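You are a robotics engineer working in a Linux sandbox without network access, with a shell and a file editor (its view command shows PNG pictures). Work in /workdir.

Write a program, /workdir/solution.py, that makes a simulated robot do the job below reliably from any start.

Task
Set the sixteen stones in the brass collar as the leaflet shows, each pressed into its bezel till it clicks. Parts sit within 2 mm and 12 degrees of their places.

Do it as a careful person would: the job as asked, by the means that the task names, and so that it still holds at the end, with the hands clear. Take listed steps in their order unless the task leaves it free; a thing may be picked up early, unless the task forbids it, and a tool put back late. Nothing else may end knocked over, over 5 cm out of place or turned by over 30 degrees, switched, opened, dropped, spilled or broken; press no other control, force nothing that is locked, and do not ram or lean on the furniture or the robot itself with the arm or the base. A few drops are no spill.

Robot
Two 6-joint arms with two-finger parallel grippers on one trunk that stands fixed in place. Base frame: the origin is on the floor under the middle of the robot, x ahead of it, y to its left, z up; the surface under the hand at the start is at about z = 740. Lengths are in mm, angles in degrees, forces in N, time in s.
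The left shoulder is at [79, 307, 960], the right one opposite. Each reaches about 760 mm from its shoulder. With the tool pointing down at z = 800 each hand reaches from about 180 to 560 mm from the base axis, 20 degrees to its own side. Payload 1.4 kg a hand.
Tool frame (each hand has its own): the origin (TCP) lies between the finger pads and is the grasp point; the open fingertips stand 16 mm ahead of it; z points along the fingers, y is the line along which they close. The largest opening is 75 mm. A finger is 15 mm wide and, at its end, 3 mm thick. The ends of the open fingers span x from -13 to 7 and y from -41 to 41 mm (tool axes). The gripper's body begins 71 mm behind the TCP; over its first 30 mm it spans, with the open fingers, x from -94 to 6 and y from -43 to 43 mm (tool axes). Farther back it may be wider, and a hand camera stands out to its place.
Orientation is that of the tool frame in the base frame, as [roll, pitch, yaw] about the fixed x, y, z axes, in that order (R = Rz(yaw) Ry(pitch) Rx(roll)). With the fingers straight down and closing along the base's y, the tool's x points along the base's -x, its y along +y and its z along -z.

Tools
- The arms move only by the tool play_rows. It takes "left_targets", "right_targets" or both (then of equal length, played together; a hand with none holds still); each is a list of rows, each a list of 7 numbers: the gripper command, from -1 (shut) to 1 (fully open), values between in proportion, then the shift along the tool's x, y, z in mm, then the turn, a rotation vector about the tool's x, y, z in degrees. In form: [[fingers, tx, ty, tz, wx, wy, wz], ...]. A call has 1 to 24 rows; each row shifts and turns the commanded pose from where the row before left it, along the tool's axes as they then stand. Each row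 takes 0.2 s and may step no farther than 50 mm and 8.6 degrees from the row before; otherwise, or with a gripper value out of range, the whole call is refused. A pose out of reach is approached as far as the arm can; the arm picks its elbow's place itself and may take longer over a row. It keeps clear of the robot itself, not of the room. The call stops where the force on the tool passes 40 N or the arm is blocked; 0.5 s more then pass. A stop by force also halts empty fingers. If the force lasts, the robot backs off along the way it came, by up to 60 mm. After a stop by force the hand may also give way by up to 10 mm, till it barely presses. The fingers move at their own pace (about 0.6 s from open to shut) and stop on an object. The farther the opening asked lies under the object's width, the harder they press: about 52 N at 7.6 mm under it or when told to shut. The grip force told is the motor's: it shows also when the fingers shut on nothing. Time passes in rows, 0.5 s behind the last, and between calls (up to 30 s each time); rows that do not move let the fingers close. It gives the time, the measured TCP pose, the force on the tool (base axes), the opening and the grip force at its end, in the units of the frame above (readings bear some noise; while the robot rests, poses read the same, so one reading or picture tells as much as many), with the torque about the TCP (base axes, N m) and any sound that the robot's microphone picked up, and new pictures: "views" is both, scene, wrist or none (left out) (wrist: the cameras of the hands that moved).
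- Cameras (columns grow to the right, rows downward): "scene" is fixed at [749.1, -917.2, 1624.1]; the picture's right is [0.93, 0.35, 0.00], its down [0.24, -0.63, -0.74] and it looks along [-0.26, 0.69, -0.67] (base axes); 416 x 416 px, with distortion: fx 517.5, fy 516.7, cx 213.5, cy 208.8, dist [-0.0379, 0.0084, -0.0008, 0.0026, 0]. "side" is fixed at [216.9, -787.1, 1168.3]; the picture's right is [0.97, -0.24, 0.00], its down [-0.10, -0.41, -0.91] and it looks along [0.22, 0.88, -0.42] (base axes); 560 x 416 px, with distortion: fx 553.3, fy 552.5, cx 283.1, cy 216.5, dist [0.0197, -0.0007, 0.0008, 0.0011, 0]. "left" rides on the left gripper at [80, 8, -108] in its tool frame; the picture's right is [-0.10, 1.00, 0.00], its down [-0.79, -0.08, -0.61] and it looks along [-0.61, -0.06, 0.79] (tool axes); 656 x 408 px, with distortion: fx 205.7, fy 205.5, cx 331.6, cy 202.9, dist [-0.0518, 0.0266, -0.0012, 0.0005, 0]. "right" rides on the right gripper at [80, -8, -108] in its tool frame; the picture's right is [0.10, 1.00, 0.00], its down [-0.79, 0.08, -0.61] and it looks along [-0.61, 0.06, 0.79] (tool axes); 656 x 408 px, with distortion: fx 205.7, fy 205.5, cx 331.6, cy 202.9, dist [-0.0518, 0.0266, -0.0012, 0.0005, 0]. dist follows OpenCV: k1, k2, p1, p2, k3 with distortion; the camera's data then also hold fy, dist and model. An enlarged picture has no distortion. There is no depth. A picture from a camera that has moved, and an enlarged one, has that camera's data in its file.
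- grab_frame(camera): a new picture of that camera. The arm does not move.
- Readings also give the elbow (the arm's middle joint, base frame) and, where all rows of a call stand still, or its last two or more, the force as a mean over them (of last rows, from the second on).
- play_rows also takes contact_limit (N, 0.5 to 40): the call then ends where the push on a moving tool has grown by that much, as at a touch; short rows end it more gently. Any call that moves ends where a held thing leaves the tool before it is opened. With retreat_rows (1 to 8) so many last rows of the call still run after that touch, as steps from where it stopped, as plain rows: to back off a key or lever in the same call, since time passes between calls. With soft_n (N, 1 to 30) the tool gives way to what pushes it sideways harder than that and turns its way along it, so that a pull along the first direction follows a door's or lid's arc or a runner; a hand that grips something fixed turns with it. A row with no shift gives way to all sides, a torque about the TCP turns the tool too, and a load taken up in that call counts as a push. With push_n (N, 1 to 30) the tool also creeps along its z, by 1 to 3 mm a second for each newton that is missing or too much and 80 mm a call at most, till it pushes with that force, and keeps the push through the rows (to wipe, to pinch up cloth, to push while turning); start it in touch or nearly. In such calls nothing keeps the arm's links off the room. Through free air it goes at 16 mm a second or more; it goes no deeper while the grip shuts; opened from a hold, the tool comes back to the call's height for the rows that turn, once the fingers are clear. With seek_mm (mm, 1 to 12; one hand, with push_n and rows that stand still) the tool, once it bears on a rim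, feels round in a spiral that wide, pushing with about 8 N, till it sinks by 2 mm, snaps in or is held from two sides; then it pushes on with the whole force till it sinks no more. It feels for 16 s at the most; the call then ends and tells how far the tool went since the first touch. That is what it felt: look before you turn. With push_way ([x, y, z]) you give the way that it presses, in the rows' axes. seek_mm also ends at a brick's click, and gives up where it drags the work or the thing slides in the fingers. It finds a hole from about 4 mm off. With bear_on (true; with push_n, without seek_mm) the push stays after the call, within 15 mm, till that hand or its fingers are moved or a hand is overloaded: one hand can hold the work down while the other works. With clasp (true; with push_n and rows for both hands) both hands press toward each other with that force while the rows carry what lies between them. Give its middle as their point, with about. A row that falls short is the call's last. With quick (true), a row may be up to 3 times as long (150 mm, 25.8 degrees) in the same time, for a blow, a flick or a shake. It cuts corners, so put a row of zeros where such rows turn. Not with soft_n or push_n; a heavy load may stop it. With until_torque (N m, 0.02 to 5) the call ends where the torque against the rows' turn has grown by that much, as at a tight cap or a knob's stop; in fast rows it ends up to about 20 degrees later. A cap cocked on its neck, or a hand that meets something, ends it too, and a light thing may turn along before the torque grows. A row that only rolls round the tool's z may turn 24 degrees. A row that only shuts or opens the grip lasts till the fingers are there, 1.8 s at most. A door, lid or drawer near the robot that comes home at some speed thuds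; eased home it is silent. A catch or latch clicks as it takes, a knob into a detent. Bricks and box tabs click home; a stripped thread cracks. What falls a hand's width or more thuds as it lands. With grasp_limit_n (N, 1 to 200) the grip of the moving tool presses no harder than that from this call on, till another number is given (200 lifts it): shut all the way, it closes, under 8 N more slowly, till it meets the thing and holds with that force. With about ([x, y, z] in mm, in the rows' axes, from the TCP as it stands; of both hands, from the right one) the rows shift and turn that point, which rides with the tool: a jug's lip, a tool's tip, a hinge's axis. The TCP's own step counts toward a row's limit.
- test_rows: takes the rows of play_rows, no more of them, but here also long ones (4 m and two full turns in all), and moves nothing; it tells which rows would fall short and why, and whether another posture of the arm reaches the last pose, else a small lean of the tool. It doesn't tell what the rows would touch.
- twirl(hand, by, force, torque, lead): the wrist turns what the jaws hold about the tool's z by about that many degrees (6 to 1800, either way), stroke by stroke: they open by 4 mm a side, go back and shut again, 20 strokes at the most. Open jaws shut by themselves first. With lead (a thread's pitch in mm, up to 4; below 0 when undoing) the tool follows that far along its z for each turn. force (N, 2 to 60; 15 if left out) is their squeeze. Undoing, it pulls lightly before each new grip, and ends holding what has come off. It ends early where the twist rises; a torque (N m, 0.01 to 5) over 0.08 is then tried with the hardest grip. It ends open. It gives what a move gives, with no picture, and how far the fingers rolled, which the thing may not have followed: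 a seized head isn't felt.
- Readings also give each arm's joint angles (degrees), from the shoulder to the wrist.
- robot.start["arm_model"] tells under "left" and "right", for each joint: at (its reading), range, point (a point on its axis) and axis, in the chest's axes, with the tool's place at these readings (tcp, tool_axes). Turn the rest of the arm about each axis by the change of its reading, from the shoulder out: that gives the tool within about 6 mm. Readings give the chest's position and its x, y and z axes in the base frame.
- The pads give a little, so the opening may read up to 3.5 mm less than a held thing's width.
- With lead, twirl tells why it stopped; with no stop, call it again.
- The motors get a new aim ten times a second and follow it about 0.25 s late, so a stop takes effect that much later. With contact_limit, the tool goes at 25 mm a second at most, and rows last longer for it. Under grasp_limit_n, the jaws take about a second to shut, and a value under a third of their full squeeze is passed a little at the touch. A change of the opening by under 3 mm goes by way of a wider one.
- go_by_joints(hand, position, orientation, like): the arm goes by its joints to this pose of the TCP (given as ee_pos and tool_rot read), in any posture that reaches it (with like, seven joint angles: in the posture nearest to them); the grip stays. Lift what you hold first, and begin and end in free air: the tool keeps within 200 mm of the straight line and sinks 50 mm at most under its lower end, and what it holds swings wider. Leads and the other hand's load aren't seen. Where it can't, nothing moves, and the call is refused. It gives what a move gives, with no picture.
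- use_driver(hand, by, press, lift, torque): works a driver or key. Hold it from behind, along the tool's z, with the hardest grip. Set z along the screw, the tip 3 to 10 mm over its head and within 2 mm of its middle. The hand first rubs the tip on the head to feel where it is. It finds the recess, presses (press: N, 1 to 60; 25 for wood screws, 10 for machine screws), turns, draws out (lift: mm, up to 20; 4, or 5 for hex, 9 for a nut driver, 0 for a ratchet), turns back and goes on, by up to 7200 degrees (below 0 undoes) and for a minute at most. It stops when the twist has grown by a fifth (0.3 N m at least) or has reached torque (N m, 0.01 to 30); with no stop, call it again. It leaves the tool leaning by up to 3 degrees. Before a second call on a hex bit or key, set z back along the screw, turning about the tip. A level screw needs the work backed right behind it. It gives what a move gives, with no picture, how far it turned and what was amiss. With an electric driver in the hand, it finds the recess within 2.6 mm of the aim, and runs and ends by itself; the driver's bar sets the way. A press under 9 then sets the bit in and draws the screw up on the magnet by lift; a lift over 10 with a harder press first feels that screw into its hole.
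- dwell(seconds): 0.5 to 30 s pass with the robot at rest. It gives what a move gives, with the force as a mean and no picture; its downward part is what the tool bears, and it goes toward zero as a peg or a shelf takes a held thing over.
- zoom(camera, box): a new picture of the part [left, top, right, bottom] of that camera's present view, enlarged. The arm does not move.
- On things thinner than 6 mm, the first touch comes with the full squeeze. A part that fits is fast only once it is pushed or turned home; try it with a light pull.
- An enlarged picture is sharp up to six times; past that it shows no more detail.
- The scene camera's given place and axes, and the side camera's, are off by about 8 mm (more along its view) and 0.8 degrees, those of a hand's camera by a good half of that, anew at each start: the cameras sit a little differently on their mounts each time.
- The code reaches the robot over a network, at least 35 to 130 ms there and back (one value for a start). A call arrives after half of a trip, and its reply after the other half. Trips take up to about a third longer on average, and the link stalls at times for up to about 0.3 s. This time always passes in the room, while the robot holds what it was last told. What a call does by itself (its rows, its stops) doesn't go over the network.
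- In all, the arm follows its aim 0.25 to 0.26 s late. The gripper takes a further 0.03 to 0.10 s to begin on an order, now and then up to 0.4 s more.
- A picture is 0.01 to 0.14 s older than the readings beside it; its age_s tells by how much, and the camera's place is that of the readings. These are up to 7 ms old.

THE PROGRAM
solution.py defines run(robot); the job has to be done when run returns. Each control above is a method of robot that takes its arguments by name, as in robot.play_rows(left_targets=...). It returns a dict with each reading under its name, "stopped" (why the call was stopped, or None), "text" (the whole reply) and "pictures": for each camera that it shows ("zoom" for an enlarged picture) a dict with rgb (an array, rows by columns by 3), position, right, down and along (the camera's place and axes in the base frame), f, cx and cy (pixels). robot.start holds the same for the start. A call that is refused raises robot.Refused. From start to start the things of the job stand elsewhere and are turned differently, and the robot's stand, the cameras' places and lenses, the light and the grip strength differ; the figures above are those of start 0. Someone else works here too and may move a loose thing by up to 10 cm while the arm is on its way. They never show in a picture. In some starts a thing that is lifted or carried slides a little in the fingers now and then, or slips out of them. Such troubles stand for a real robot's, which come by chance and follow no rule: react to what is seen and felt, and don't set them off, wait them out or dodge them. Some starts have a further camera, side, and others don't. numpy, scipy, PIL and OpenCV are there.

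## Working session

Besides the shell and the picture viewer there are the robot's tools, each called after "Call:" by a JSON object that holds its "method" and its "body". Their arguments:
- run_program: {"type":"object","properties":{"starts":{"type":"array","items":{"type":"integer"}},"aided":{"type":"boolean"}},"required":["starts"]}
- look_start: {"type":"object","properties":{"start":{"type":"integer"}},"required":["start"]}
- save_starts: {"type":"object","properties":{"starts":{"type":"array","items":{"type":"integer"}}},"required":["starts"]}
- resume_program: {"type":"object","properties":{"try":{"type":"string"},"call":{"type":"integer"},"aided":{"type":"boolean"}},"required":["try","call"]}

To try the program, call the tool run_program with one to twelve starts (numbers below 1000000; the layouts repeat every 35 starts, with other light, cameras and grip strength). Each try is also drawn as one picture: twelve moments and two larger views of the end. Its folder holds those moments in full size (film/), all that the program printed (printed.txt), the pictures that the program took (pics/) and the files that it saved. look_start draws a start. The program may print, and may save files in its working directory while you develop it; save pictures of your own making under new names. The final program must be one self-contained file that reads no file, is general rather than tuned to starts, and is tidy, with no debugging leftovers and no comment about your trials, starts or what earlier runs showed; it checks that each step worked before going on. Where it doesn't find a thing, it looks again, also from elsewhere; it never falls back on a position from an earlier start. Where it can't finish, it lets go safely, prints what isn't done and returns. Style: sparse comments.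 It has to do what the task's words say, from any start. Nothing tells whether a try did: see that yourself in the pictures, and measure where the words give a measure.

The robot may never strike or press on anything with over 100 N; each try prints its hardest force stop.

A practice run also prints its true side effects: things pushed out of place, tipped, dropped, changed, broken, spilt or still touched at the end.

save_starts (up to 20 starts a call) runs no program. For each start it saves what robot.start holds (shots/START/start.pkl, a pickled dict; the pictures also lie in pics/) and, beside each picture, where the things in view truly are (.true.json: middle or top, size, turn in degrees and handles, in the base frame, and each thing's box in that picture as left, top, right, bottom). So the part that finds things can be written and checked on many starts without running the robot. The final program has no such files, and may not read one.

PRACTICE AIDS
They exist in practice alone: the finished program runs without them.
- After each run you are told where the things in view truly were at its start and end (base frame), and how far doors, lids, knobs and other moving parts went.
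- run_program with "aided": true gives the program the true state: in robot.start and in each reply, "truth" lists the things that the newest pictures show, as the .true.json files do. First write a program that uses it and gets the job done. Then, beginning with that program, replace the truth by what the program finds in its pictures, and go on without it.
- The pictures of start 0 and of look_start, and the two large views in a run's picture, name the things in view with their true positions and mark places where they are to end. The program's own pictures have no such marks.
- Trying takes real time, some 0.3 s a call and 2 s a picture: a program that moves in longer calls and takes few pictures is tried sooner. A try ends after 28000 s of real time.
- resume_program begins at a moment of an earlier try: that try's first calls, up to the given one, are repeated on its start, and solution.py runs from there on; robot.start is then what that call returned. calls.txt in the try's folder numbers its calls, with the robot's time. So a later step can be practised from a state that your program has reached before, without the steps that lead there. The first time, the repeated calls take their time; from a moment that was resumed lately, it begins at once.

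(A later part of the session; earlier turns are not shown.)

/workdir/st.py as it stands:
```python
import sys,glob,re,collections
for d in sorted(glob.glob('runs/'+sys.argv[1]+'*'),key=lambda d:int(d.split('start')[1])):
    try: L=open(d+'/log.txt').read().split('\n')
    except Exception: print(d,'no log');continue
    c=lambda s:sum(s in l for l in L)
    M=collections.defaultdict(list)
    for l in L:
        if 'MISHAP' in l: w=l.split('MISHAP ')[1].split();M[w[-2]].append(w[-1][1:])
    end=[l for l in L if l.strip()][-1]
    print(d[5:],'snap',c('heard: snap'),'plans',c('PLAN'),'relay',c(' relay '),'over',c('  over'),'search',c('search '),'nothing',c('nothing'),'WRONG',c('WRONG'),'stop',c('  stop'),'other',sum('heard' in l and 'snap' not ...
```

```bash
cd /workdir && cat src/f_job.py
```

```text
# ---------------------------------------------------------------- the job

CARRY = 38.0
TIP_GAP = 1.3
LOW_EYE = 55.0


class Mishap(Exception):
    """A stone isn't where, or as, it was thought to be."""


def framed(eyes, target, spots, width):
    """Which spots each camera pose shows well in a picture round the target, and how steeply."""
    local = apply(inv(eyes), np.vstack([target, spots]))
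    flat = local[..., :2] / np.maximum(local[..., 2:], 1)
    middle, flat = flat[:, :1], flat[:, 1:]
    inside = (abs(flat - middle) < width / local[:, :1, 2:] * [.46, .28]) & (abs(flat) < [1.45, .9])
    past_fingers = (flat[..., 1] < -.18) | (abs(flat[..., 0]) > .25 + flat[..., 1])
    steepness = unit(eyes[:, None, :3, 3] - spots)[..., 2]
    return steepness * (inside.all(-1) & past_fingers & (steepness > .65))


def sweep(arm, spots, width):
    """Views that together show the spots from above."""
    arm.gap = 0
    while len(spots):
        target = spots[norm(spots - spots[0], axis=1) < width / 2].mean(0)
        hands = arm.viewpoints(target, np.array([.55, .7, .9]) * width)
        shown = framed(hands @ arm.eye, target, spots, width)
        if shown.any():
            best = (shown.sum(1) + 30 * (shown[:, 0] > 0) - .1 * arm.distance(hands) + 99 * shown.any(1)).argmax()
            arm.travel(hands[best], 70, rest=2)
            yield arm.look(target, width)
            spots = spots[1:][shown[best, 1:] == 0]
        else:
            spots = spots[1:]


class Job:
    def __init__(self, arms):
        self.arms, self.busy = arms, None
        self.loose, self.filled = [], []
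        self.collar, self.collar_lost = np.eye(4), False

    def use(self, arm):
        if self.busy not in (None, arm):
            park(self.busy)
        self.busy = arm

    def seated(self):
        return [apply(bezel.seat, BODY[bezel.shape]) for bezel in self.filled]

    def clicks(self):
        return sum(arm.clicks for arm in self.arms)

    def on_collar(self, place):
        x, y, _ = apply(inv(self.collar), place)[0]
        return np.hypot(x, y) < 130 and x < 10

    def relief(self, without=None):
        return Relief([apply(self.collar, solid) for solid in CUPS + LINKS + self.seated()]
                      + [stone.solid() for stone in self.loose if stone is not without])

    # -- finding stones

    def fitting(self, colour, shape):
        return [stone for stone in self.loose if (stone.colour, stone.shape) == (colour, shape)]

    def lacking(self, colour, shape):
        empty = [(bezel.colour, bezel.shape) for bezel in BEZELS if bezel not in self.filled]
        return empty.count((colour, shape)) - len(self.fitting(colour, shape))

    def wanted(self):
        return {colour for colour, shapes in SHAPES.items() for shape in shapes if self.lacking(colour, shape) > 0}

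    def known(self, colour, place, within):
        places = [stone.place for stone in self.loose if stone.colour == colour]
        places += [(self.collar @ bezel.seat)[:3, 3] for bezel in self.filled if bezel.colour == colour]
        return any(norm((other - place)[:2]) < within for other in places)

    def guess(self, colour, place):
        """On the collar, a stone is likely to be the one for the nearest empty bezel."""
        seats = {bezel: self.collar @ bezel.seat for bezel in BEZELS if bezel.colour == colour}
        bezel = min(seats, key=lambda bezel: norm(seats[bezel][:3, 3] - place)
                    + 500 * (bezel in self.filled or self.lacking(colour, bezel.shape) <= 0))
        height = 16 if norm((place - self.collar[:3, 3])[:2]) < 57 else 11
        return Stone(colour, bezel.shape, frame(self.collar[:3, :3], [*place[:2], height]), True)

    def inspect(self, arm, colour, place):
        """Looks at a place from several sides, till it is plain what lies there and how."""
        self.use(arm)
        relief, views, glimpses, stone, blanks = self.relief(), [], [], None, 0
        arm.gap, hands = 0, arm.viewpoints(place, (150, 190, 250, 320))
        eyes = (hands @ arm.eye)[:, :3, 3]
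        rays = unit(place - eyes)
        costs = norm(place - eyes, axis=1) / 80 + 2 * relief.screens(eyes, unit(place - [0, 0, 9] - eyes), place)
        for slope in (.65, .55, .42, .42, .7)[:len(hands)]:
            best = (costs + 6 * np.abs(rays[:, 2] + slope) + arm.distance(hands) / 150).argmin()
            costs += 8 * np.maximum(rays @ rays[best] - .5, 0)
            arm.travel(hands[best], rest=2)
            view = arm.look(place, 100)
            keep('insp', view, Stone(colour, 'small', np.eye(4)), frame(position=place), arm)  #D
            seen = find_outline(view, colour, place, 15 if len(views) > 1 else 22)
            blanks += seen is None
            if blanks == 2:
                break
            if seen is None:
                continue
            draw(seen[0], [], seen[1])  #D
            views.append(view), glimpses.append(seen)
            place = meeting_point(glimpses)
            if self.known(colour, place, 9):
                return None
            if self.on_collar(place):
                stone = self.guess(colour, place) if len(views) > 2 else None
                lead = 0  #D
                if len(views) > 3:
                    break
            elif len(views) > 1:
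                stone, lead = identify([find_outline(view, colour, place, 12, relief) for view in views], colour)
                if lead > .35:
                    break
        if stone:
            report('vague' if stone.vague else 'found', stone, arm, len(views), round(lead, 2))  #D
            if not stone.vague:
                stone.settle()
            self.loose.append(stone)
        else:  #D
            log('nothing', colour, place, len(views))  #D
        return stone

    def search(self, near=None):
        """Looks for the stones that are missing, first round a place, then everywhere, and ever more closely."""
        spots = grid(np.arange(*AREA[:, 0], 20), np.arange(*AREA[:, 1], 20), [0])
        spots = spots[(level_at(spots) == 0) | (self.relief().heights(spots)[:, 0] < 0)]
        spots = spots[spots[:, 0] > self.arms[0].world[0, 3] + 130]
        rounds = [(spots, width) for width in (420, 330, 260)]
        if near is not None:
            away = norm(spots - near, axis=1)
            rounds = [(spots[away < 55], 300), (spots[away < 135], 360)] + rounds
        for number, (spots, width) in enumerate(rounds):
            log('search', number, self.wanted(), 't', self.arms[0].reply['time'])  #D
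            self.loose = [stone for stone in self.loose if self.lacking(stone.colour, stone.shape) >= 0]
            distances = np.array([norm(spots - arm.world[:3, 3], axis=1) for arm in self.arms])
            for arm, own in sorted(zip(self.arms, distances == distances.min(0)), key=lambda pair: -pair[1].sum()):
                if own.any() and self.wanted():
                    self.use(arm)
                    hints = [hint for view in sweep(arm, spots[own], width) for hint in spot_stones(view)]
                    if not (number or self.filled):
                        hints = [(colour, place) for colour, place in hints if not self.on_collar(place)]
                    self.follow_up(arm, hints, spots[own])
            if not self.wanted():
                return

    def follow_up(self, arm, hints, spots):
        hints = [(colour, place) for colour, place in hints if norm(spots - place, axis=1).min() < 30]
        while hints := [hint for hint in hints if hint[0] in self.wanted() and not self.known(*hint, 15)]:
            colour, first = min(hints, key=lambda hint: (self.on_collar(hint[1]), norm(hint[1] - arm.hand()[:3, 3])))
            same = [hint[0] == colour and norm(hint[1] - first) < 12 for hint in hints]
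            self.inspect(arm, colour, np.mean([hint[1] for hint in itertools.compress(hints, same)], 0))
            hints = [hint for hint, done in zip(hints, same) if not done]

    def find_again(self, arm, stone):
        self.loose.remove(stone)
        found = self.inspect(arm, stone.colour, stone.place)
        if found is None:
            self.search(stone.place)
        elif norm(found.place - stone.place) < 15:
            found.failed_grasps, found.staged = stone.failed_grasps, stone.staged

    # -- handling them

    def approach(self, plan):
        """Brings the hand over a stone; returns the stone's pose as seen from there, and how high the hand hovers."""
        arm, stone = plan.arm, plan.stone
        hover = 10 + np.ptp(stone.solid()[:, 2])
        arm.gap = plan.gap
        arm.travel(raised(stone.pose @ inv(plan.held), hover), settle=.6)
        if stone.vague:
            level = self.collar_height(arm, stone.pose)
            pose = None if level is None else raised(stone.pose, level)
        else:
            view = arm.look(stone.place, 90)
            pose = locate(view, stone, stone.pose, self.relief(stone))
            keep('hover', view, stone, stone.pose if pose is None else pose, arm)  #D
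        log('  hover', np.array(locate.quality) * 100, *(() if pose is None else (pose[:3, 3] - stone.place, round(wrapped(azimuth(pose[:3, 0]) - azimuth(stone.pose[:3, 0])), 1))))  #D
        if pose is None:
            raise Mishap('it lies otherwise')
        return pose, hover

    def rake(self, plan):
        arm, stone = plan.arm, plan.stone
        shift = (plan.end @ plan.held - stone.pose)[:3, 3]
        pose, hover = self.approach(plan)
        start = frame(stone.pose[:3, :3], pose[:3, 3]) @ inv(plan.held)
        self.reach_round(plan, start, hover)
        for part in np.linspace(0, 1, 8)[1:]:
            error = start[:3, 3] + part * shift - arm.hand()[:3, 3]
            arm.bear_down([*np.clip(error[:2], -12, 12), min(error[2] + 2, 0)])
            log('  rake', (arm.hand() - start)[:3, 3] - part * shift, force(arm))  #D
        stone.pose = frame(position=shift * .8) @ stone.pose
        arm.move(raised(arm.hand(), CARRY), pace=.6)
        self.find_again(arm, stone)

    def reach_round(self, plan, grasp, hover):
        """Lowers the fingers beside a stone."""
        if plan.arm.ease(grasp) < -4:
            raise Mishap('it is out of reach that way')
        for _ in range(3):
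            plan.arm.move(raised(grasp, hover), settle=.4)
            arrived = plan.arm.descend(grasp[:3, 3], *((1, 2) if plan.touches else ()))
            log('  touch', (plan.arm.hand() - grasp)[:3, 3] @ rot_about(2, azimuth(grasp[:3, 1]) - 90), force(plan.arm))  #D
            if arrived:
                return
        raise Mishap('the fingers do not get round it')

    def take(self, plan):
        """Picks a stone up; returns its pose in the hand."""
        arm, stone = plan.arm, plan.stone
        pose, hover = self.approach(plan)
        self.reach_round(plan, pose @ inv(plan.held), hover)
        arm.set_gap(0, 5)
        if abs(arm.opening() + 1.5 - plan.width) > (10 if stone.vague else 2.5 + plan.wobble):
            log('  gap', arm.opening(), plan.width)  #D
            raise Mishap('it is not between the fingers')
        held = inv(arm.hand()) @ pose
        held[1, 3] = plan.held[1, 3]
        if stone.vague:
            arm.move(raised(arm.hand(), 8), pace=.4, settle=.3)
            lifted = self.collar_height(arm, arm.hand() @ held)
            log('  lifted', arm.opening(), lifted)  #D
            if lifted is None or lifted > pose[2, 3] - stone.place[2] + 2:
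                arm.move(raised(arm.hand(), -8), pace=.4, settle=.3)
                raise Mishap('the collar comes along')
        else:
            held = self.measure_hold(plan, held)
        arm.move(raised(arm.hand(), CARRY - arm.hand()[2, 3]), pace=.6)
        self.check_hold(plan)
        return held

    def measure_hold(self, plan, held):
        """A picture tells the line on which a grasped stone lies; the fingertips on the ground tell how far along."""
        arm, stone = plan.arm, plan.stone
        view = arm.look((arm.hand() @ held)[:3, 3], 90)
        keep('shut', view, stone, view.hand @ held, arm)  #D
        pose = follow(view, stone, view.hand @ held, 1.2)
        ray = unit(pose[:3, 3] - view.pose[:3, 3])
        tips, bottom = (apply(view.hand, points)[:, 2].min()
                        for points in (np.vstack(finger_pieces(plan.width)), apply(held, BODY[stone.shape])))
        log('  shut', arm.opening(), round(plan.width, 1), 'moved', (pose - view.hand @ held)[:3, 3], round(azimuth(pose[:3, 0]) - azimuth((view.hand @ held)[:3, 0]), 1), 'under', round(tips - bottom, 1), 'ray', round(ray[2], 2), np.array(follow.quality) * 10)  #D
        if plan.touches:
            pose[:3, 3] += ray * ray[2] * np.clip(tips - bottom - TIP_GAP, -4, 3) / (ray[2] ** 2 + .15)
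        return inv(view.hand) @ pose

    def check_hold(self, plan):
        if plan.arm.opening() < 5 or plan.arm.has_dropped():
            plan.stone.pose = on_board(plan.arm.hand() @ plan.held, np.zeros(3))
            raise Mishap('it has slipped out')

    def let_go(self, plan, rise=CARRY):
        plan.arm.set_gap(max(plan.width, plan.arm.opening()) + 9, 3)
        plan.arm.move(raised(plan.arm.hand(), rise), pace=.6)

    def put_down(self, plan, held, end):
        arm, stone = plan.arm, plan.stone
        points = np.vstack([apply(held, BODY[stone.shape]), *finger_pieces(plan.width)])
        end = raised(end, level_at(end[:3, 3]) - apply(end, points)[:, 2].min())
        arm.travel(raised(end, 12), CARRY, settle=.4)
        self.check_hold(plan)
        arm.bear_down([0, 0, end[2, 3] - arm.hand()[2, 3]], 1, 2)
        stone.pose, stone.failed_grasps, stone.staged = arm.hand() @ held, [], True
        self.let_go(plan)
        self.find_again(arm, stone)

    def sight_collar(self, view, others=()):
        """The collar's pose as this view shows it, or None."""
        pose, local = view.pose, inv(self.collar)
        view.pose = local @ pose
        others = [*others, *(stone.solid() for stone in self.loose if self.on_collar(stone.place))]
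        found = align_to_collar(view, 6, self.seated() + [apply(local, other) for other in others], firmness=2)
        collar, view.pose, self.collar_lost = pose @ inv(view.pose), pose, found is None
        return None if found is None else collar

    def collar_height(self, arm, pose):
        """How much higher than thought the collar shows next to a stone at that pose."""
        view = arm.look(.7 * pose[:3, 3] + .3 * apply(self.collar, COLLAR_MIDDLE)[0], 200)
        collar = self.sight_collar(view, [apply(pose, BODY['large'])])
        draw(view, [apply(collar if collar is not None else self.collar, cup) for cup in CUPS], big=True)  #D
        return None if collar is None else apply(collar @ inv(self.collar), pose[:3, 3])[0, 2] - pose[2, 3]

    def find_collar_again(self, arm):
        middle = apply(self.collar, COLLAR_MIDDLE)[0]
        look_down_on(arm, middle)
        self.collar = find_collar(arm.look(middle, 480), self.collar, 110, range(-30, 31, 3))[1]
        collar = self.sight_collar(arm.look(apply(self.collar, COLLAR_MIDDLE)[0], 300))
        self.collar = on_board(self.collar if collar is None else collar, COLLAR_MIDDLE)
        log('collar again', self.collar[:3, 3], azimuth(self.collar[:3, 0]), collar is None)  #D

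    def line_up(self, plan, held, bezel):
        """Brings the held stone just over its bezel; returns the seat's pose, or None if that can't be done."""
        arm, stone = plan.arm, plan.stone
        over, collar = plan.end @ plan.held @ inv(held), None
        target = apply(self.collar, .7 * bezel.seat[:3, 3] + .3 * COLLAR_MIDDLE)[0]
        if (over @ arm.eye)[2, 3] < LOW_EYE:
            arm.travel(raised(over, 30), CARRY, settle=.8)
            collar = self.sight_collar(arm.look(target, 200), [apply(arm.hand() @ held, BODY[stone.shape])])
            log('  high', (over @ arm.eye)[2, 3].round(), None if collar is None else (collar @ bezel.seat - bezel.seat)[:3, 3])  #D
        arm.travel(raised(over, 4), CARRY * (collar is None), settle=.8)
        for attempt in range(8):
            self.check_hold(plan)
            view = arm.look(target, 200)
            keep('over', view, stone, view.hand @ held, arm)  #D
            pose = follow(view, stone, view.hand @ held, .4)
            slide = (inv(view.hand) @ pose - held)[:3, 3]
            seen = self.sight_collar(view, [apply(pose, BODY[stone.shape])])
            collar = collar if seen is None else seen
            draw(view, [apply(collar if collar is not None else self.collar, cup) for cup in CUPS], big=True)  #D
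            log('  over', slide, np.array(follow.quality) * 10, np.array(getattr(view, 'quality', [0, 0])) * [1, 10], 'BLIND' * (seen is None))  #D
            if norm(slide) > 1.1 or collar is None:
                return None
            seat = collar @ bezel.seat
            goal = seat[:3, 3] + [0, 0, DROP]
            goal = goal + (SPOIL(bezel) if SPOIL else 0)  #D
            error = goal - pose[:3, 3]
            twist = wrapped(azimuth(seat[:3, 0]) - azimuth(pose[:3, 0]), SYMMETRY[stone.shape] or 1e-6)
            log('    err', error, round(twist, 1), 'fix', (seat - bezel.seat)[:3, 3], rotvec(collar[:3, :3]))  #D
            slack = .1 * attempt
            if norm(error[:2]) < .5 + slack and abs(error[2]) < 1.9 + slack and abs(twist) < 2 + 3 * slack:
                self.collar = on_board(collar, bezel.seat[:3, 3])
                stone.pose = pose
                report('  drop', stone, arm)  #D
                keep('drop', view, stone, pose - frame(position=(seat - bezel.seat)[:3, 3]) + np.eye(4), arm)  #D
                return seat
            if abs(twist) > 1.5:
                arm.move(nudged(view.hand, np.r_[error[:2], max(error[2] + 2, 0), 0, 0, twist], pose[:3, 3]), settle=.5)
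            arm.steer(held[:3, 3] + slide, goal, .35)

    def press(self, arm, seat, newtons):
        """Presses on the stone in a bezel with the shut fingertips."""
        rotation, top = arm.hand()[:3, :3], seat[:3, 3] + [0, 0, HALF_HEIGHT]
        point = np.array([-np.interp(-rotation[2, 0], (-.35, 0, .35, .65), (10, 6, 3, 1.5)), 0, 0])
        hand = frame(rotation, top - rotation @ point)
        arm.set_gap(0, 3)
        arm.move(raised(hand, 9), settle=.4)
        arm.steer(point, top + [0, 0, 9], 1)
        arm.bear_down([0, 0, -9], *np.arange(2, newtons + 1, 2), newtons)
        log('  press', apply(arm.hand(), point)[0] - top, force(arm))  #D
        arm.bear_down([0, 0, 0], -newtons / 2, -newtons)
        arm.move(raised(hand, 25))

    # -- the order of things

    def plan(self, bezel):
        """The cheapest way to set a stone; failing that, to bring one to where it can be taken."""
        def choices(stones):
            for stone in stones:
                relief = self.relief(stone)
                yield from ((arm, stone, Grasps(arm, stone, relief), relief) for arm in self.arms)

        def cheapest(plans):
            return min(filter(None, plans), key=lambda plan: plan.cost, default=None)

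        strays = [stone for stone in self.loose if stone.vague]
        stones = strays or self.fitting(bezel.colour, bezel.shape)
        if not stones:
            raise Trouble(f'a {bezel.shape} {bezel.colour} stone is not to be found')
        neighbours = [other for other in self.loose
                      if other not in stones and min(norm(other.place - stone.place) for stone in stones) < 60]
        options = list(choices(stones))
        near = [(arm, stone, *rest) for arm, stone, *rest in options
                if norm((stone.place - arm.world[:3, 3])[:2]) < SAFE_REACH]
        plan = (cheapest(plan_setting(*option, self.collar @ bezel.seat) for option in near if not strays)
                or cheapest(plan_relay(*option) for option in near)
                or cheapest(plan_relay(*option) for option in choices(neighbours))
                or cheapest(plan_rake(arm, stone, relief) for arm, stone, _, relief in options)
                or cheapest(plan_relay(*option) for option in options))
        if not plan:
            raise Trouble(f'no hand can get at a {stones[0].shape} {stones[0].colour} stone')
        return plan

    def carry_out(self, plan, bezel):
        arm, stone, clicks = plan.arm, plan.stone, self.clicks()
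        if plan.kind == 'rake':
            return self.rake(plan)
        held = self.take(plan)
        if plan.kind == 'relay':
            return self.put_down(plan, held, plan.end)
        seat = self.line_up(plan, held, bezel)
        if seat is None:
            return self.put_down(plan, held, plan_put_down(arm, held[None], stone.shape, self.relief(stone))[1][0])
        self.let_go(plan, 16)
        stone.pose = seat
        peek(self, arm, stone, seat)  #D
        for newtons in (8, 14):
            self.press(arm, seat, newtons)
            if self.clicks() > clicks:
                return
        raise Mishap('it has not clicked')

    def set_stone(self, bezel):
        clicks = self.clicks()
        for _ in range(20):
            if self.collar_lost:
                self.find_collar_again(self.busy)
            if not self.fitting(bezel.colour, bezel.shape):
                self.search()
            plan = self.plan(bezel)
            log('PLAN', bezel.name, plan.arm.side, plan.kind, describe(plan), 't', max(arm.reply['time'] for arm in self.arms))  #D
            self.use(plan.arm)
            plan.stone.failed_grasps.append((plan.stone.pose @ inv(plan.held))[:3, :3])
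            try:
                self.carry_out(plan, bezel)
            except Mishap as mishap:
                log('MISHAP', mishap)  #D
                print(f'Trying again with the {plan.stone.shape} {plan.stone.colour} stone: {mishap}.')
                self.let_go(plan)
                self.find_again(plan.arm, plan.stone)
            if self.clicks() > clicks:
                seat = self.collar @ bezel.seat
                self.loose = [stone for stone in self.loose if norm((stone.pose - seat)[:2, 3]) > 12]
                self.filled.append(bezel)
                return
        raise Trouble(f'the {bezel.name} will not go in')


def withdraw(arm):
    """Lays down what the hand may hold, and clears away."""
    if arm.gap == 0 and arm.opening() > 5:
        hand = arm.hand()
        arm.move(raised(hand, min(level_at(hand[:3, 3]) + 14 - hand[2, 3], 0)), pace=.5)
        arm.set_gap(arm.opening() + 10, 3)
    park(arm)


def run(robot):
    guess = frame(position=[630, 0, 752])
    job = Job([Arm(robot, side, guess) for side in ('left', 'right')])
    try:
        calibrate(job.arms)
        job.search()
        for bezel in BEZELS:
            job.set_stone(bezel)
    except (Trouble, robot.Refused) as trouble:
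        print('Stopped:', trouble)
        print('Not set:', '; '.join(bezel.name for bezel in BEZELS if bezel not in job.filled))
    else:
        print('All sixteen stones have clicked into their bezels.')
    for arm in job.arms:
        withdraw(arm)
```

```bash
cd /workdir && python st.py 041; sed -n 1,60p runs/041_start49/log.txt | cut -c1-200; cat solution.py
```

```text
041_start35 snap 16 plans 22 relay 5 over 50 search 2 nothing 1 WRONG 5 stop 0 other 0 | DONE 1603.5  otherwise:33 clicked:116
041_start37 snap 16 plans 21 relay 3 over 54 search 2 nothing 1 WRONG 7 stop 0 other 0 | DONE 1606.8  clicked:99,191 along:105
041_start38 snap 16 plans 24 relay 6 over 50 search 3 nothing 1 WRONG 2 stop 0 other 0 | DONE 1727.9  otherwise:42 clicked:94 fingers:99
041_start40 snap 16 plans 29 relay 11 over 53 search 1 nothing 0 WRONG 10 stop 0 other 0 | DONE 2073.7  clicked:157,186
041_start41 snap 16 plans 26 relay 8 over 48 search 3 nothing 1 WRONG 4 stop 0 other 0 | DONE 1857.8  clicked:84 it:108 otherwise:210
041_start42 snap 16 plans 22 relay 5 over 41 search 3 nothing 1 WRONG 4 stop 0 other 0 | DONE 1587.1  otherwise:123
041_start45 snap 16 plans 33 relay 14 over 50 search 2 nothing 1 WRONG 10 stop 0 other 0 | DONE 2252.7  clicked:78,145,198 it:166 fingers:203
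041_start47 snap 16 plans 30 relay 11 over 55 search 1 nothing 0 WRONG 9 stop 0 other 0 | DONE 2021.8  clicked:52,148,180 fingers:185
041_start49 snap 16 plans 31 relay 11 over 58 search 1 nothing 0 WRONG 7 stop 5 other 0 | DONE 2239.9  it:59 clicked:84,180,215
041_start51 snap 16 plans 27 relay 9 over 57 search 2 nothing 2 WRONG 2 stop 0 other 0 | DONE 1925.9  otherwise:48 clicked:179 it:184
041_start52 snap 16 plans 37 relay 18 over 51 search 4 nothing 3 WRONG 8 stop 0 other 0 | DONE 2563.8  clicked:154,183,227
041_start53 snap 16 plans 21 relay 4 over 51 search 1 nothing 0 WRONG 4 stop 0 other 0 | DONE 1563.9  clicked:169
collar 0.7728057503700256 [590.  35. 752.] [ 0.  0. -4.] [0. 5.] 
tips none 
tips left [ 0.   1.  -0.4  0.   1.  -0.4] 0.9913945701229077 [ 0.  74.6  1.2] [0.  5.5 0.2] 
errors [ -0.4   0.3   0.6   1.    0.9   1.  -13.6  18.2  -3.1   3.8  -0.3  -2.   -1.   -0.2   0.5   0.5] rms [1.  1.2 1.4 0.4 0.3 0.2] tip [-0.2  0.5 -2.7] t 68.5 
collar 0.7922831177711487 [569.1  38.1 748.9] [ 0.  0. -8.] [6. 5.] 
tips right [ 0.   1.1 -0.   0.   0.9 -0. ] 0.9518385358799043 [ 0.  77.2  0. ] [0.  5.6 0. ] 
 sight failed [24.6 76.2 25.4 77.6 13.3 64.4] None 
  stop right None ['an: row 5 (row 5: joint 4 at its end (1 is at the shoulder); short by 7.0 mm and 3.0 degrees)'] 
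  stop right None ['an: row 4 (row 4: joint 4 at its end (1 is at the shoulder); short by 16.0 mm and 5.0 degrees)'] 
  stop right stopped in row 5 (right hand): the force on the tool passed its limit at 40 N (the readings are from after the stop); the commanded pose is now the measured one [] 
 sight failed [31.4 35.4 96.2 -0.8 -6.7  9.3] None 
errors [-0.5  0.7  0.1  3.   0.9 -1.8  3.3 22.3 -1.5  8.8 -2.9 -3.8  7.8 -0.   0.2  0.2] rms [2.  1.8 1.9 0.3 0.5 0.2] tip [ 0.6 -2.7  1.7] t 136.3 
SAVE c 141.0 
search 0 {'red', 'white', 'orange', 'blue', 'teal'} t 73.0 
found oval orange [ 14. 283.   7.] t0 2 0.71 | d [-1.5  1.5  0.6] yaw -0.7  #2
found small red [-24. 254.   7.] t0 2 1.22 | d [-1.5  1.   1. ] yaw -0.0  #4
found small white [-117.  310.   -4.] t0 2 1.64 | d [-3.5  3.3  1.7] yaw 0.0  #6
found teardrop teal [-138.  227.    7.] t0 2 0.35 | d [-3.5  2.2  1.2] yaw 179.0  #8
found large teal [-188.   97.   -4.] t0 2 0.66 | d [-3.2 -0.2  1.7] yaw -0.0  #10
found small red [-162.  -17.    9.] t0 2 1.01 | d [-3.1 -0.4  3. ] yaw -0.0  #12
found small white [-189.  -69.   -2.] t0 2 1.59 | d [-2.6  1.6  4.3] yaw -0.0  #14
found small teal [ 58. 334.  -6.] t0 2 0.82 | d [-0.3  2.6  0.4] yaw 0.0  #16
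found square blue [  -8. -373.   -8.] t0 2 0.89 | d [-6.3 -8.1 -1.9] yaw -0.0  #18
found oval orange [  -8. -294.    4.] t0 2 0.82 | d [-3.4 -6.5 -1.9] yaw 0.0  #20
found small teal [ -72. -330.   -8.] t0 2 0.74 | d [-4.5 -6.2 -1.9] yaw 0.0  #22
found oval blue [-164. -310.   -6.] t0 2 0.54 | d [-4.3 -5.4 -0.3] yaw -0.2  #24
found oval blue [-219. -248.   -5.] t0 2 0.87 | d [-4.6 -2.3  0.5] yaw -1.1  #26
found square blue [-168. -232.    7.] t0 3 0.7 | d [-4.3 -4.   0.6] yaw -0.2  #29
found large red [ -14. -177.    5.] t0 2 0.81 | d [-3.2 -7.6 -1.2] yaw 0.0  #31
found large teal [  36. -190.    4.] t0 2 0.94 | d [-2.4 -4.5 -1.6] yaw -0.0  #33
SAVE 0 346.6 
PLAN teardrop teal stone at 0 degrees left set [-138.  227.    6.] (-249, -8)->(-90, -8) held [-9.3 -0.  -5.7] gap 43 cost 3.9 tilt 0->0 t 346.6 #33
  hover [78.5 94.7  8.8] [ 2.6 -0.2  2.4] 0.5 
  touch [ 0.8 -0.2  0. ] [-0.1  0.5  2.7] 
  shut 25.7 26.9 moved [ 0.  -0.6 -0.3] 0.0 under -0.6 ray -0.89 [5.4 6.9] 
EXP teardrop -2.49 4.0 0 
  over [-0.   0.2 -0. ] [5.1 6.3] [199.    2.8]  
    err [1.8 2.6 4.2] 0.6 fix [-1.1 -0.2  2.7] [-0.2  0.1 -0.1] 
  over [-0.   0.2 -0. ] [5. 6.] [194.    2.7]  
    err [0.7 0.  0.9] 0.1 fix [-0.6  0.3  2.5] [-0.1  0.  -0.1] 
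  over [ 0.1 -0.   0.1] [4.9 5.7] [194.    2.8]  
    err [-0.5 -0.1  0.2] 0.1 fix [-1.3 -0.4  2.5] [-0.1  0.1 -0.2] 
  drop teardrop teal [-118.    2.   20.] t1 | d [-1.6  1.3  3.3] yaw 179.8  
  lies teardrop teal [-118.   -0.   10.] t0 [0] | d [-1.8  0.6  1. ] yaw 179.8  
  bad False 0 761.0 
    heard: snap 
  press [-0.6 -1.3 -0.2] [ 0.5 -0.9  8.5] 
SAVE 1 412.8 
PLAN large red stone at 0 degrees right set [ -14. -177.    6.] (15, 30)->(0, 30) held [-4.7 -0.  -4.2] gap 36 cost 1.9 tilt 0->0 t 412.8 #42
  hover [76.7 92.7  8.1] [ 0.   1.9 -1.1] -1.0 
  touch [-1.9  1.3  0.1] [-7.5 -2.6  2.4] 
  shut 18.5 20.0 moved [-0.3 -0.1 -0.6] 0.0 under 0.4 ray -0.46 [4.8 6.6] 
EXP large -2.4 0.0 1 
  over [0.3 0.  0.2] [5.3 5.4] [498.    2.8]  
    err [-1.2 -3.2 -0.2] -0.0 fix [-1.  -3.7  1.4] [ 0.6  0.1 -0.2] 
   steer left [-0.6  1.   0. ] 
  over [0.3 0.2 0.2] [5.2 5.4] [501.    2.6]  
    err [-0.6 -0.6 -1.6] -0.0 fix [-1.1 -3.8  1.4] [ 0.6  0.1 -0.2] 
  over [0.3 0.2 0.2] [5.4 5.8] [498.    2.9]  
    err [0.3 0.2 0.9] -0.0 fix [-1.  -3.8  1.3] [ 0.6  0.1 -0.2] 
import sys; sys.path.insert(0,'/workdir')
from dev import *
import dev
def run(robot):
    rng=np.random.default_rng(int(abs(robot.start['left_ee_pos'][0])*1000))
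    cur={};done=set()
    def spoil(bezel): return cur.get('off',0)
    dev.SPOIL=spoil
    lu=Job.line_up
    def line_up(self,plan,held,bezel):
        cur.clear()
        if bezel not in done:
            done.add(bezel);h=rot_about(2,azimuth(plan.end[:3,1])-90);a=rng.choice([-1,1])*rng.uniform(1.3,3.2);z=rng.choice([-1.2,0,4])
            cur.update(off=h@[a,rng.uniform(-.4,.4),z],var=rng.choice(3));log('EXP',bezel.shape,round(a,2),z,cur['var'])
        cur['n']=0
        return lu(self,plan,held,bezel)
    Job.line_up=line_up
    pk=dev.peek
    def peek(job,arm,stone,seat):
        v=arm.look(stone.place,90);keep('lies',v,stone,seat,arm);draw(v.closeup(stone.place,44),[])
        T=[t for t in TRUTH.get('last',[]) if 'stone' in t['name']];t=min(T,key=lambda t:norm(np.array(t['centre'])-origin(arm)-stone.place))
        report('  lies',stone,arm,[t['tilt']]);cur['bad']=t['tilt']>4 or t['centre'][2]>763
        log('  bad',cur['bad'],t['tilt'],t['centre'][2])
    dev.peek=peek
    pr=Job.press
    def press(self,arm,seat,newtons):
        cur['n']+=1
        if not(cur['bad'] and cur.get('var') and cur['n']==1): return pr(self,arm,seat,newtons)
        rotation, top = arm.hand()[:3, :3], seat[:3, 3] + [0, 0, HALF_HEIGHT]
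        point = np.array([-np.interp(-rotation[2, 0], (-.35, 0, .35, .65), (10, 6, 3, 1.5)), 0, 0])
        hand = frame(rotation, top - rotation @ point)
        arm.set_gap(0, 3)
        arm.move(raised(hand, 11), settle=.4)
        arm.steer(point, top + [0, 0, 11], 1)
        if cur['var']==1:
            arm.bear_down([0,0,-7])
            way=arm.hand()[:3,:3].T@[0,0,-1]
            r=arm.robot.play_rows(**{arm.side+'_targets':[[-1,0,0,0,0,0,0]]*8},push_n=8,seek_mm=3,push_way=way.tolist());arm.take_reading(r);arm.aim=arm.reading;hear(arm)
            log('  seek',apply(arm.hand(), point)[0] - top,[l[:200] for l in r['text'].split('\n') if 'seek' in l or 'felt' in l or 'sank' in l or 'touch' in l])
        else:
            arm.bear_down([0,0,-9],1,2)
            q=inverse(arm.aim)[0];arm.play([q+SHAKE*[1,.3,.3,1.5,1.5,0]*s*(-1)**i for i,s in enumerate([.5,.8,1,1,1,1,.8,.6,.4,.2,0])])
            log('  rub',apply(arm.hand(), point)[0] - top)
        arm.move(raised(arm.hand(), 25))
        peek(self,arm,Stone('red','small',seat),seat)
    Job.press=press
    try:
        job=Job(calibrated_arms(robot));save(job,'job_c.pkl');log('SAVE c',job.arms[1].reply['time']);job.search()
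        for i,bezel in enumerate(BEZELS):
            save(job,f'job_{i}.pkl');log('SAVE',i,max(a.reply['time'] for a in job.arms))
            job.set_stone(bezel)
        for a in job.arms: park(a)
        log('DONE',a.reply['time'])
    except Exception:
        import traceback;log(traceback.format_exc())
```

```bash
cd /workdir && grep -n -B12 -A6 "  stop" runs/041_start49/log.txt | cut -c1-220
```

```text
1-collar 0.7728057503700256 [590.  35. 752.] [ 0.  0. -4.] [0. 5.] 
2-tips none 
3-tips left [ 0.   1.  -0.4  0.   1.  -0.4] 0.9913945701229077 [ 0.  74.6  1.2] [0.  5.5 0.2] 
4-errors [ -0.4   0.3   0.6   1.    0.9   1.  -13.6  18.2  -3.1   3.8  -0.3  -2.   -1.   -0.2   0.5   0.5] rms [1.  1.2 1.4 0.4 0.3 0.2] tip [-0.2  0.5 -2.7] t 68.5 
5-collar 0.7922831177711487 [569.1  38.1 748.9] [ 0.  0. -8.] [6. 5.] 
6-tips right [ 0.   1.1 -0.   0.   0.9 -0. ] 0.9518385358799043 [ 0.  77.2  0. ] [0.  5.6 0. ] 
7- sight failed [24.6 76.2 25.4 77.6 13.3 64.4] None 
8:  stop right None ['an: row 5 (row 5: joint 4 at its end (1 is at the shoulder); short by 7.0 mm and 3.0 degrees)'] 
9:  stop right None ['an: row 4 (row 4: joint 4 at its end (1 is at the shoulder); short by 16.0 mm and 5.0 degrees)'] 
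10:  stop right stopped in row 5 (right hand): the force on the tool passed its limit at 40 N (the readings are from after the stop); the commanded pose is now the measured one [] 
11- sight failed [31.4 35.4 96.2 -0.8 -6.7  9.3] None 
12-errors [-0.5  0.7  0.1  3.   0.9 -1.8  3.3 22.3 -1.5  8.8 -2.9 -3.8  7.8 -0.   0.2  0.2] rms [2.  1.8 1.9 0.3 0.5 0.2] tip [ 0.6 -2.7  1.7] t 136.3 
13-SAVE c 141.0 
14-search 0 {'red', 'white', 'orange', 'blue', 'teal'} t 73.0 
15-found oval orange [ 14. 283.   7.] t0 2 0.71 | d [-1.5  1.5  0.6] yaw -0.7  #2
16-found small red [-24. 254.   7.] t0 2 1.22 | d [-1.5  1.   1. ] yaw -0.0  #4
--
76-    err [-0.1  0.3 -0.6] 0.4 fix [-0.6 -0.9  1.6] [-0.2  0.2  0.1] 
77-  drop oval blue [-104.   33.   16.] t0 | d [-0.4  1.3  1.2] yaw -1.3  
78-  lies oval blue [-108.   34.    9.] t0 [0] | d [-1.6  0.9  0.1] yaw -5.9  
79-  bad False 0 761.0 
80-    heard: snap 
81-  press [-1.2 -0.4  1. ] [0.4 0.1 7.9] 
82-SAVE 3 544.4 
83-PLAN oval blue stone at -18 degrees right set [-164. -310.   -6.] (-9, 22)->(0, 22) held [-4.1  0.  -4.8] gap 22 cost 2.7 tilt 0->0 t 544.4 #58
84-  hover [81.3 82.5  8.1] [-2.  -0.1 -1.2] -0.1 
85-   steer left [-1.5 -0.6 -0.3] 
86-   steer left [-1.4 -0.1  0. ] 
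87-   steer left [-1.5 -0.1  0. ] 
88:  stop right stopped in row 2 (right hand): the force on the tool passed its limit at 40 N (the readings are from after the stop); the commanded pose is now the measured one [] 
89-  touch [ 3.8 -2.1  1.3] [-0.2 -0.2  3. ] 
90-   steer left [-3.4  0.1 -0.2] 
91-   steer left [-3.2 -0.4  0. ] 
92-   steer left [-3.1 -0.3  0. ] 
93-  touch [3.3 0.4 9.7] [-6.7 -1.  24.1] 
94-   steer left [-1.9 -0.  -0.3] 
--
296-   steer left [-0.6  0.7  0. ] 
297-  over [-0.2 -0.  -0.1] [5.1 6.4] [260.    2.9]  
298-    err [1.6 0.5 1.3] -0.0 fix [-1.1 -2.5 -0.6] [0.4 0.1 0.1] 
299-   steer left [-0.8 -0.9  0. ] 
300-  over [-0.1  0.  -0.1] [5.  5.7] [254.   3.]  
301-    err [1.8 0.1 2.7] 0.0 fix [-0.4 -2.6 -0.4] [0.5 0.1 0.1] 
302-  over [-0.2  0.  -0.1] [4.7 6.2] [270.    3.1]  
303-    err [-0.5  0.3 -0.2] -0.0 fix [-0.8 -2.6 -0.6] [0.5 0.  0. ] 
304-  drop small red [-18. -81.  18.] t1 | d [ 0.8 -1.8 -1.4] yaw -0.0  
305-  lies small red [-17. -79.   7.] t0 [164] | d [ 1.  -2.9 -1.1] yaw -0.0 WRONG small round red stone 164 
306-  bad True 164 760.0 
307-  press [-2.7 -2.6 -1.6] [-9.9 -5.   9.1] 
308:  stop right stopped in row 10 (right hand): the force on the tool passed its limit at 40 N (the readings are from after the stop); the commanded pose is now the measured one [] 
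309-  press [ 8.8  8.1 -3.6] [-1.8 -0.2  0.9] 
310-MISHAP it has not clicked #180
311-vague small red [-15. -79.  11.] t0 4 0 | d [ 2.6 -3.7  2. ] yaw -0.0 WRONG small round red stone 90 
312-PLAN small red stone at -78 degrees right relay [-15. -79.  11.] (75, 37)->(45, 37) held [-2.1  0.  -2.8] gap 31 cost 4.2 tilt 0->0 t 1468.7 #184
313-  hover [83.4 95.   6.5] [ 0.   0.  -0.9] 0.0 
314-  touch [ 0.9 -0.6  2.8] [-3.2 -0.9  0.7] 
```

```bash
cd /workdir && cat > tmp/t41.py <<'E'
import glob,re,collections,numpy as np
rows=[]
for f in sorted(glob.glob('../runs/041_*/log.txt')):
    L=open(f).read().split('\n')
    i=0
    for i,l in enumerate(L):
        if l.startswith('EXP'):
            _,sh,a,z,var=l.split()
            j=i+1
            seg=[]
            while j<len(L) and not L[j].startswith(('PLAN','SAVE','EXP','DONE')): seg.append(L[j]); j+=1
            bad=[s.split() for s in seg if s.startswith('  bad')]
            if not bad: continue
            snap=any('snap' in s for s in seg)
            stops=sum(s.startswith('  stop') for s in seg)
            rows.append((f[8:19],sh,float(a),float(z),int(var),[(b[1],b[2],b[3]) for b in bad],snap,stops,sum(s.startswith('  press') for s in seg)))
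print(len(rows))
for z in (-1.2,0,4):
    for lo,hi in ((-3.3,-2.3),(-2.3,-1.2),(1.2,2.3),(2.3,3.3)):
        r=[x for x in rows if x[3]==z and lo<=x[2]<hi]
        print(z,lo,hi,len(r),sum(x[5][0][0]=='True' for x in r))
for r in rows:
    if r[5][0][0]=='True': print(r)
E
cd tmp && python t41.py
```

```text
191
-1.2 -3.3 -2.3 16 2
-1.2 -2.3 -1.2 17 1
-1.2 1.2 2.3 12 0
-1.2 2.3 3.3 16 2
0 -3.3 -2.3 23 2
0 -2.3 -1.2 16 1
0 1.2 2.3 18 1
0 2.3 3.3 20 3
4 -3.3 -2.3 11 7
4 -2.3 -1.2 13 3
4 1.2 2.3 14 1
4 2.3 3.3 15 10
('041_start35', 'small', -1.72, 4.0, 0, [('True', '23', '762.0')], True, 0, 2)
('041_start35', 'large', 3.14, 4.0, 2, [('True', '18', '762.0'), ('True', '16', '762.0')], False, 0, 1)
('041_start35', 'square', -2.24, -1.2, 2, [('True', '16', '761.0'), ('False', '0', '761.0')], True, 0, 1)
('041_start37', 'small', 2.59, 0.0, 2, [('True', '27', '762.0'), ('True', '25', '762.0')], False, 0, 1)
('041_start37', 'small', -2.74, 0.0, 2, [('True', '19', '761.0'), ('False', '0', '760.0')], True, 0, 0)
('041_start37', 'small', 2.45, -1.2, 0, [('True', '20', '761.0')], True, 0, 2)
('041_start38', 'small', -2.78, 0.0, 1, [('True', '24', '762.0'), ('True', '25', '762.0')], False, 0, 1)
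('041_start40', 'large', -2.38, -1.2, 0, [('True', '11', '762.0')], True, 0, 1)
('041_start40', 'small', 2.5, 0.0, 0, [('True', '19', '761.0')], True, 0, 2)
('041_start40', 'large', 2.96, 4.0, 0, [('True', '14', '761.0')], True, 0, 2)
('041_start40', 'small', 3.1, 4.0, 2, [('True', '90', '760.0'), ('True', '90', '760.0')], False, 0, 1)
('041_start40', 'small', 2.51, 4.0, 1, [('True', '90', '761.0'), ('True', '90', '761.0')], False, 0, 1)
('041_start40', 'small', -2.1, 0.0, 1, [('True', '26', '762.0'), ('False', '0', '760.0')], True, 0, 0)
('041_start41', 'small', 2.06, 4.0, 1, [('True', '180', '758.0'), ('True', '180', '758.0')], False, 0, 1)
('041_start41', 'small', -3.18, -1.2, 2, [('True', '14', '762.0'), ('False', '0', '760.0')], True, 0, 0)
('041_start42', 'small', -2.43, 4.0, 1, [('True', '21', '761.0'), ('False', '0', '760.0')], True, 0, 0)
('041_start42', 'small', 2.99, 0.0, 1, [('True', '23', '762.0'), ('False', '0', '761.0')], True, 0, 1)
('041_start45', 'small', -2.56, 4.0, 2, [('True', '147', '761.0'), ('True', '151', '761.0')], False, 0, 1)
('041_start45', 'square', 2.76, 4.0, 2, [('True', '164', '758.0'), ('True', '164', '758.0')], False, 0, 1)
('041_start45', 'small', -3.06, 4.0, 2, [('True', '90', '760.0'), ('True', '90', '760.0')], False, 0, 1)
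('041_start47', 'teardrop', 2.72, 4.0, 1, [('True', '14', '762.0'), ('True', '14', '762.0')], False, 0, 1)
('041_start47', 'large', -3.14, 4.0, 2, [('True', '13', '761.0'), ('False', '0', '760.0')], True, 0, 0)
('041_start47', 'square', 2.96, 4.0, 0, [('True', '81', '762.0')], False, 0, 2)
('041_start47', 'square', 2.82, 4.0, 2, [('True', '22', '762.0'), ('True', '22', '762.0')], False, 0, 1)
('041_start49', 'small', 2.91, 4.0, 2, [('True', '124', '761.0'), ('True', '138', '761.0')], False, 0, 1)
('041_start49', 'small', -2.38, 4.0, 0, [('True', '164', '760.0')], False, 1, 2)
('041_start49', 'small', -2.56, 4.0, 0, [('True', '170', '760.0')], False, 0, 2)
('041_start51', 'small', 1.5, 0.0, 2, [('True', '19', '761.0'), ('True', '13', '762.0')], False, 0, 1)
('041_start52', 'small', -1.91, 4.0, 1, [('True', '164', '758.0'), ('True', '164', '758.0')], False, 0, 1)
('041_start52', 'small', -2.21, 4.0, 2, [('True', '164', '758.0'), ('True', '164', '758.0')], False, 0, 1)
('041_start53', 'small', 2.98, 4.0, 1, [('True', '23', '762.0'), ('False', '0', '760.0')], True, 0, 0)
('041_start53', 'small', 3.02, -1.2, 0, [('True', '22', '762.0')], True, 0, 2)
('041_start53', 'small', -2.46, 4.0, 0, [('True', '90', '760.0')], False, 0, 2)
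```

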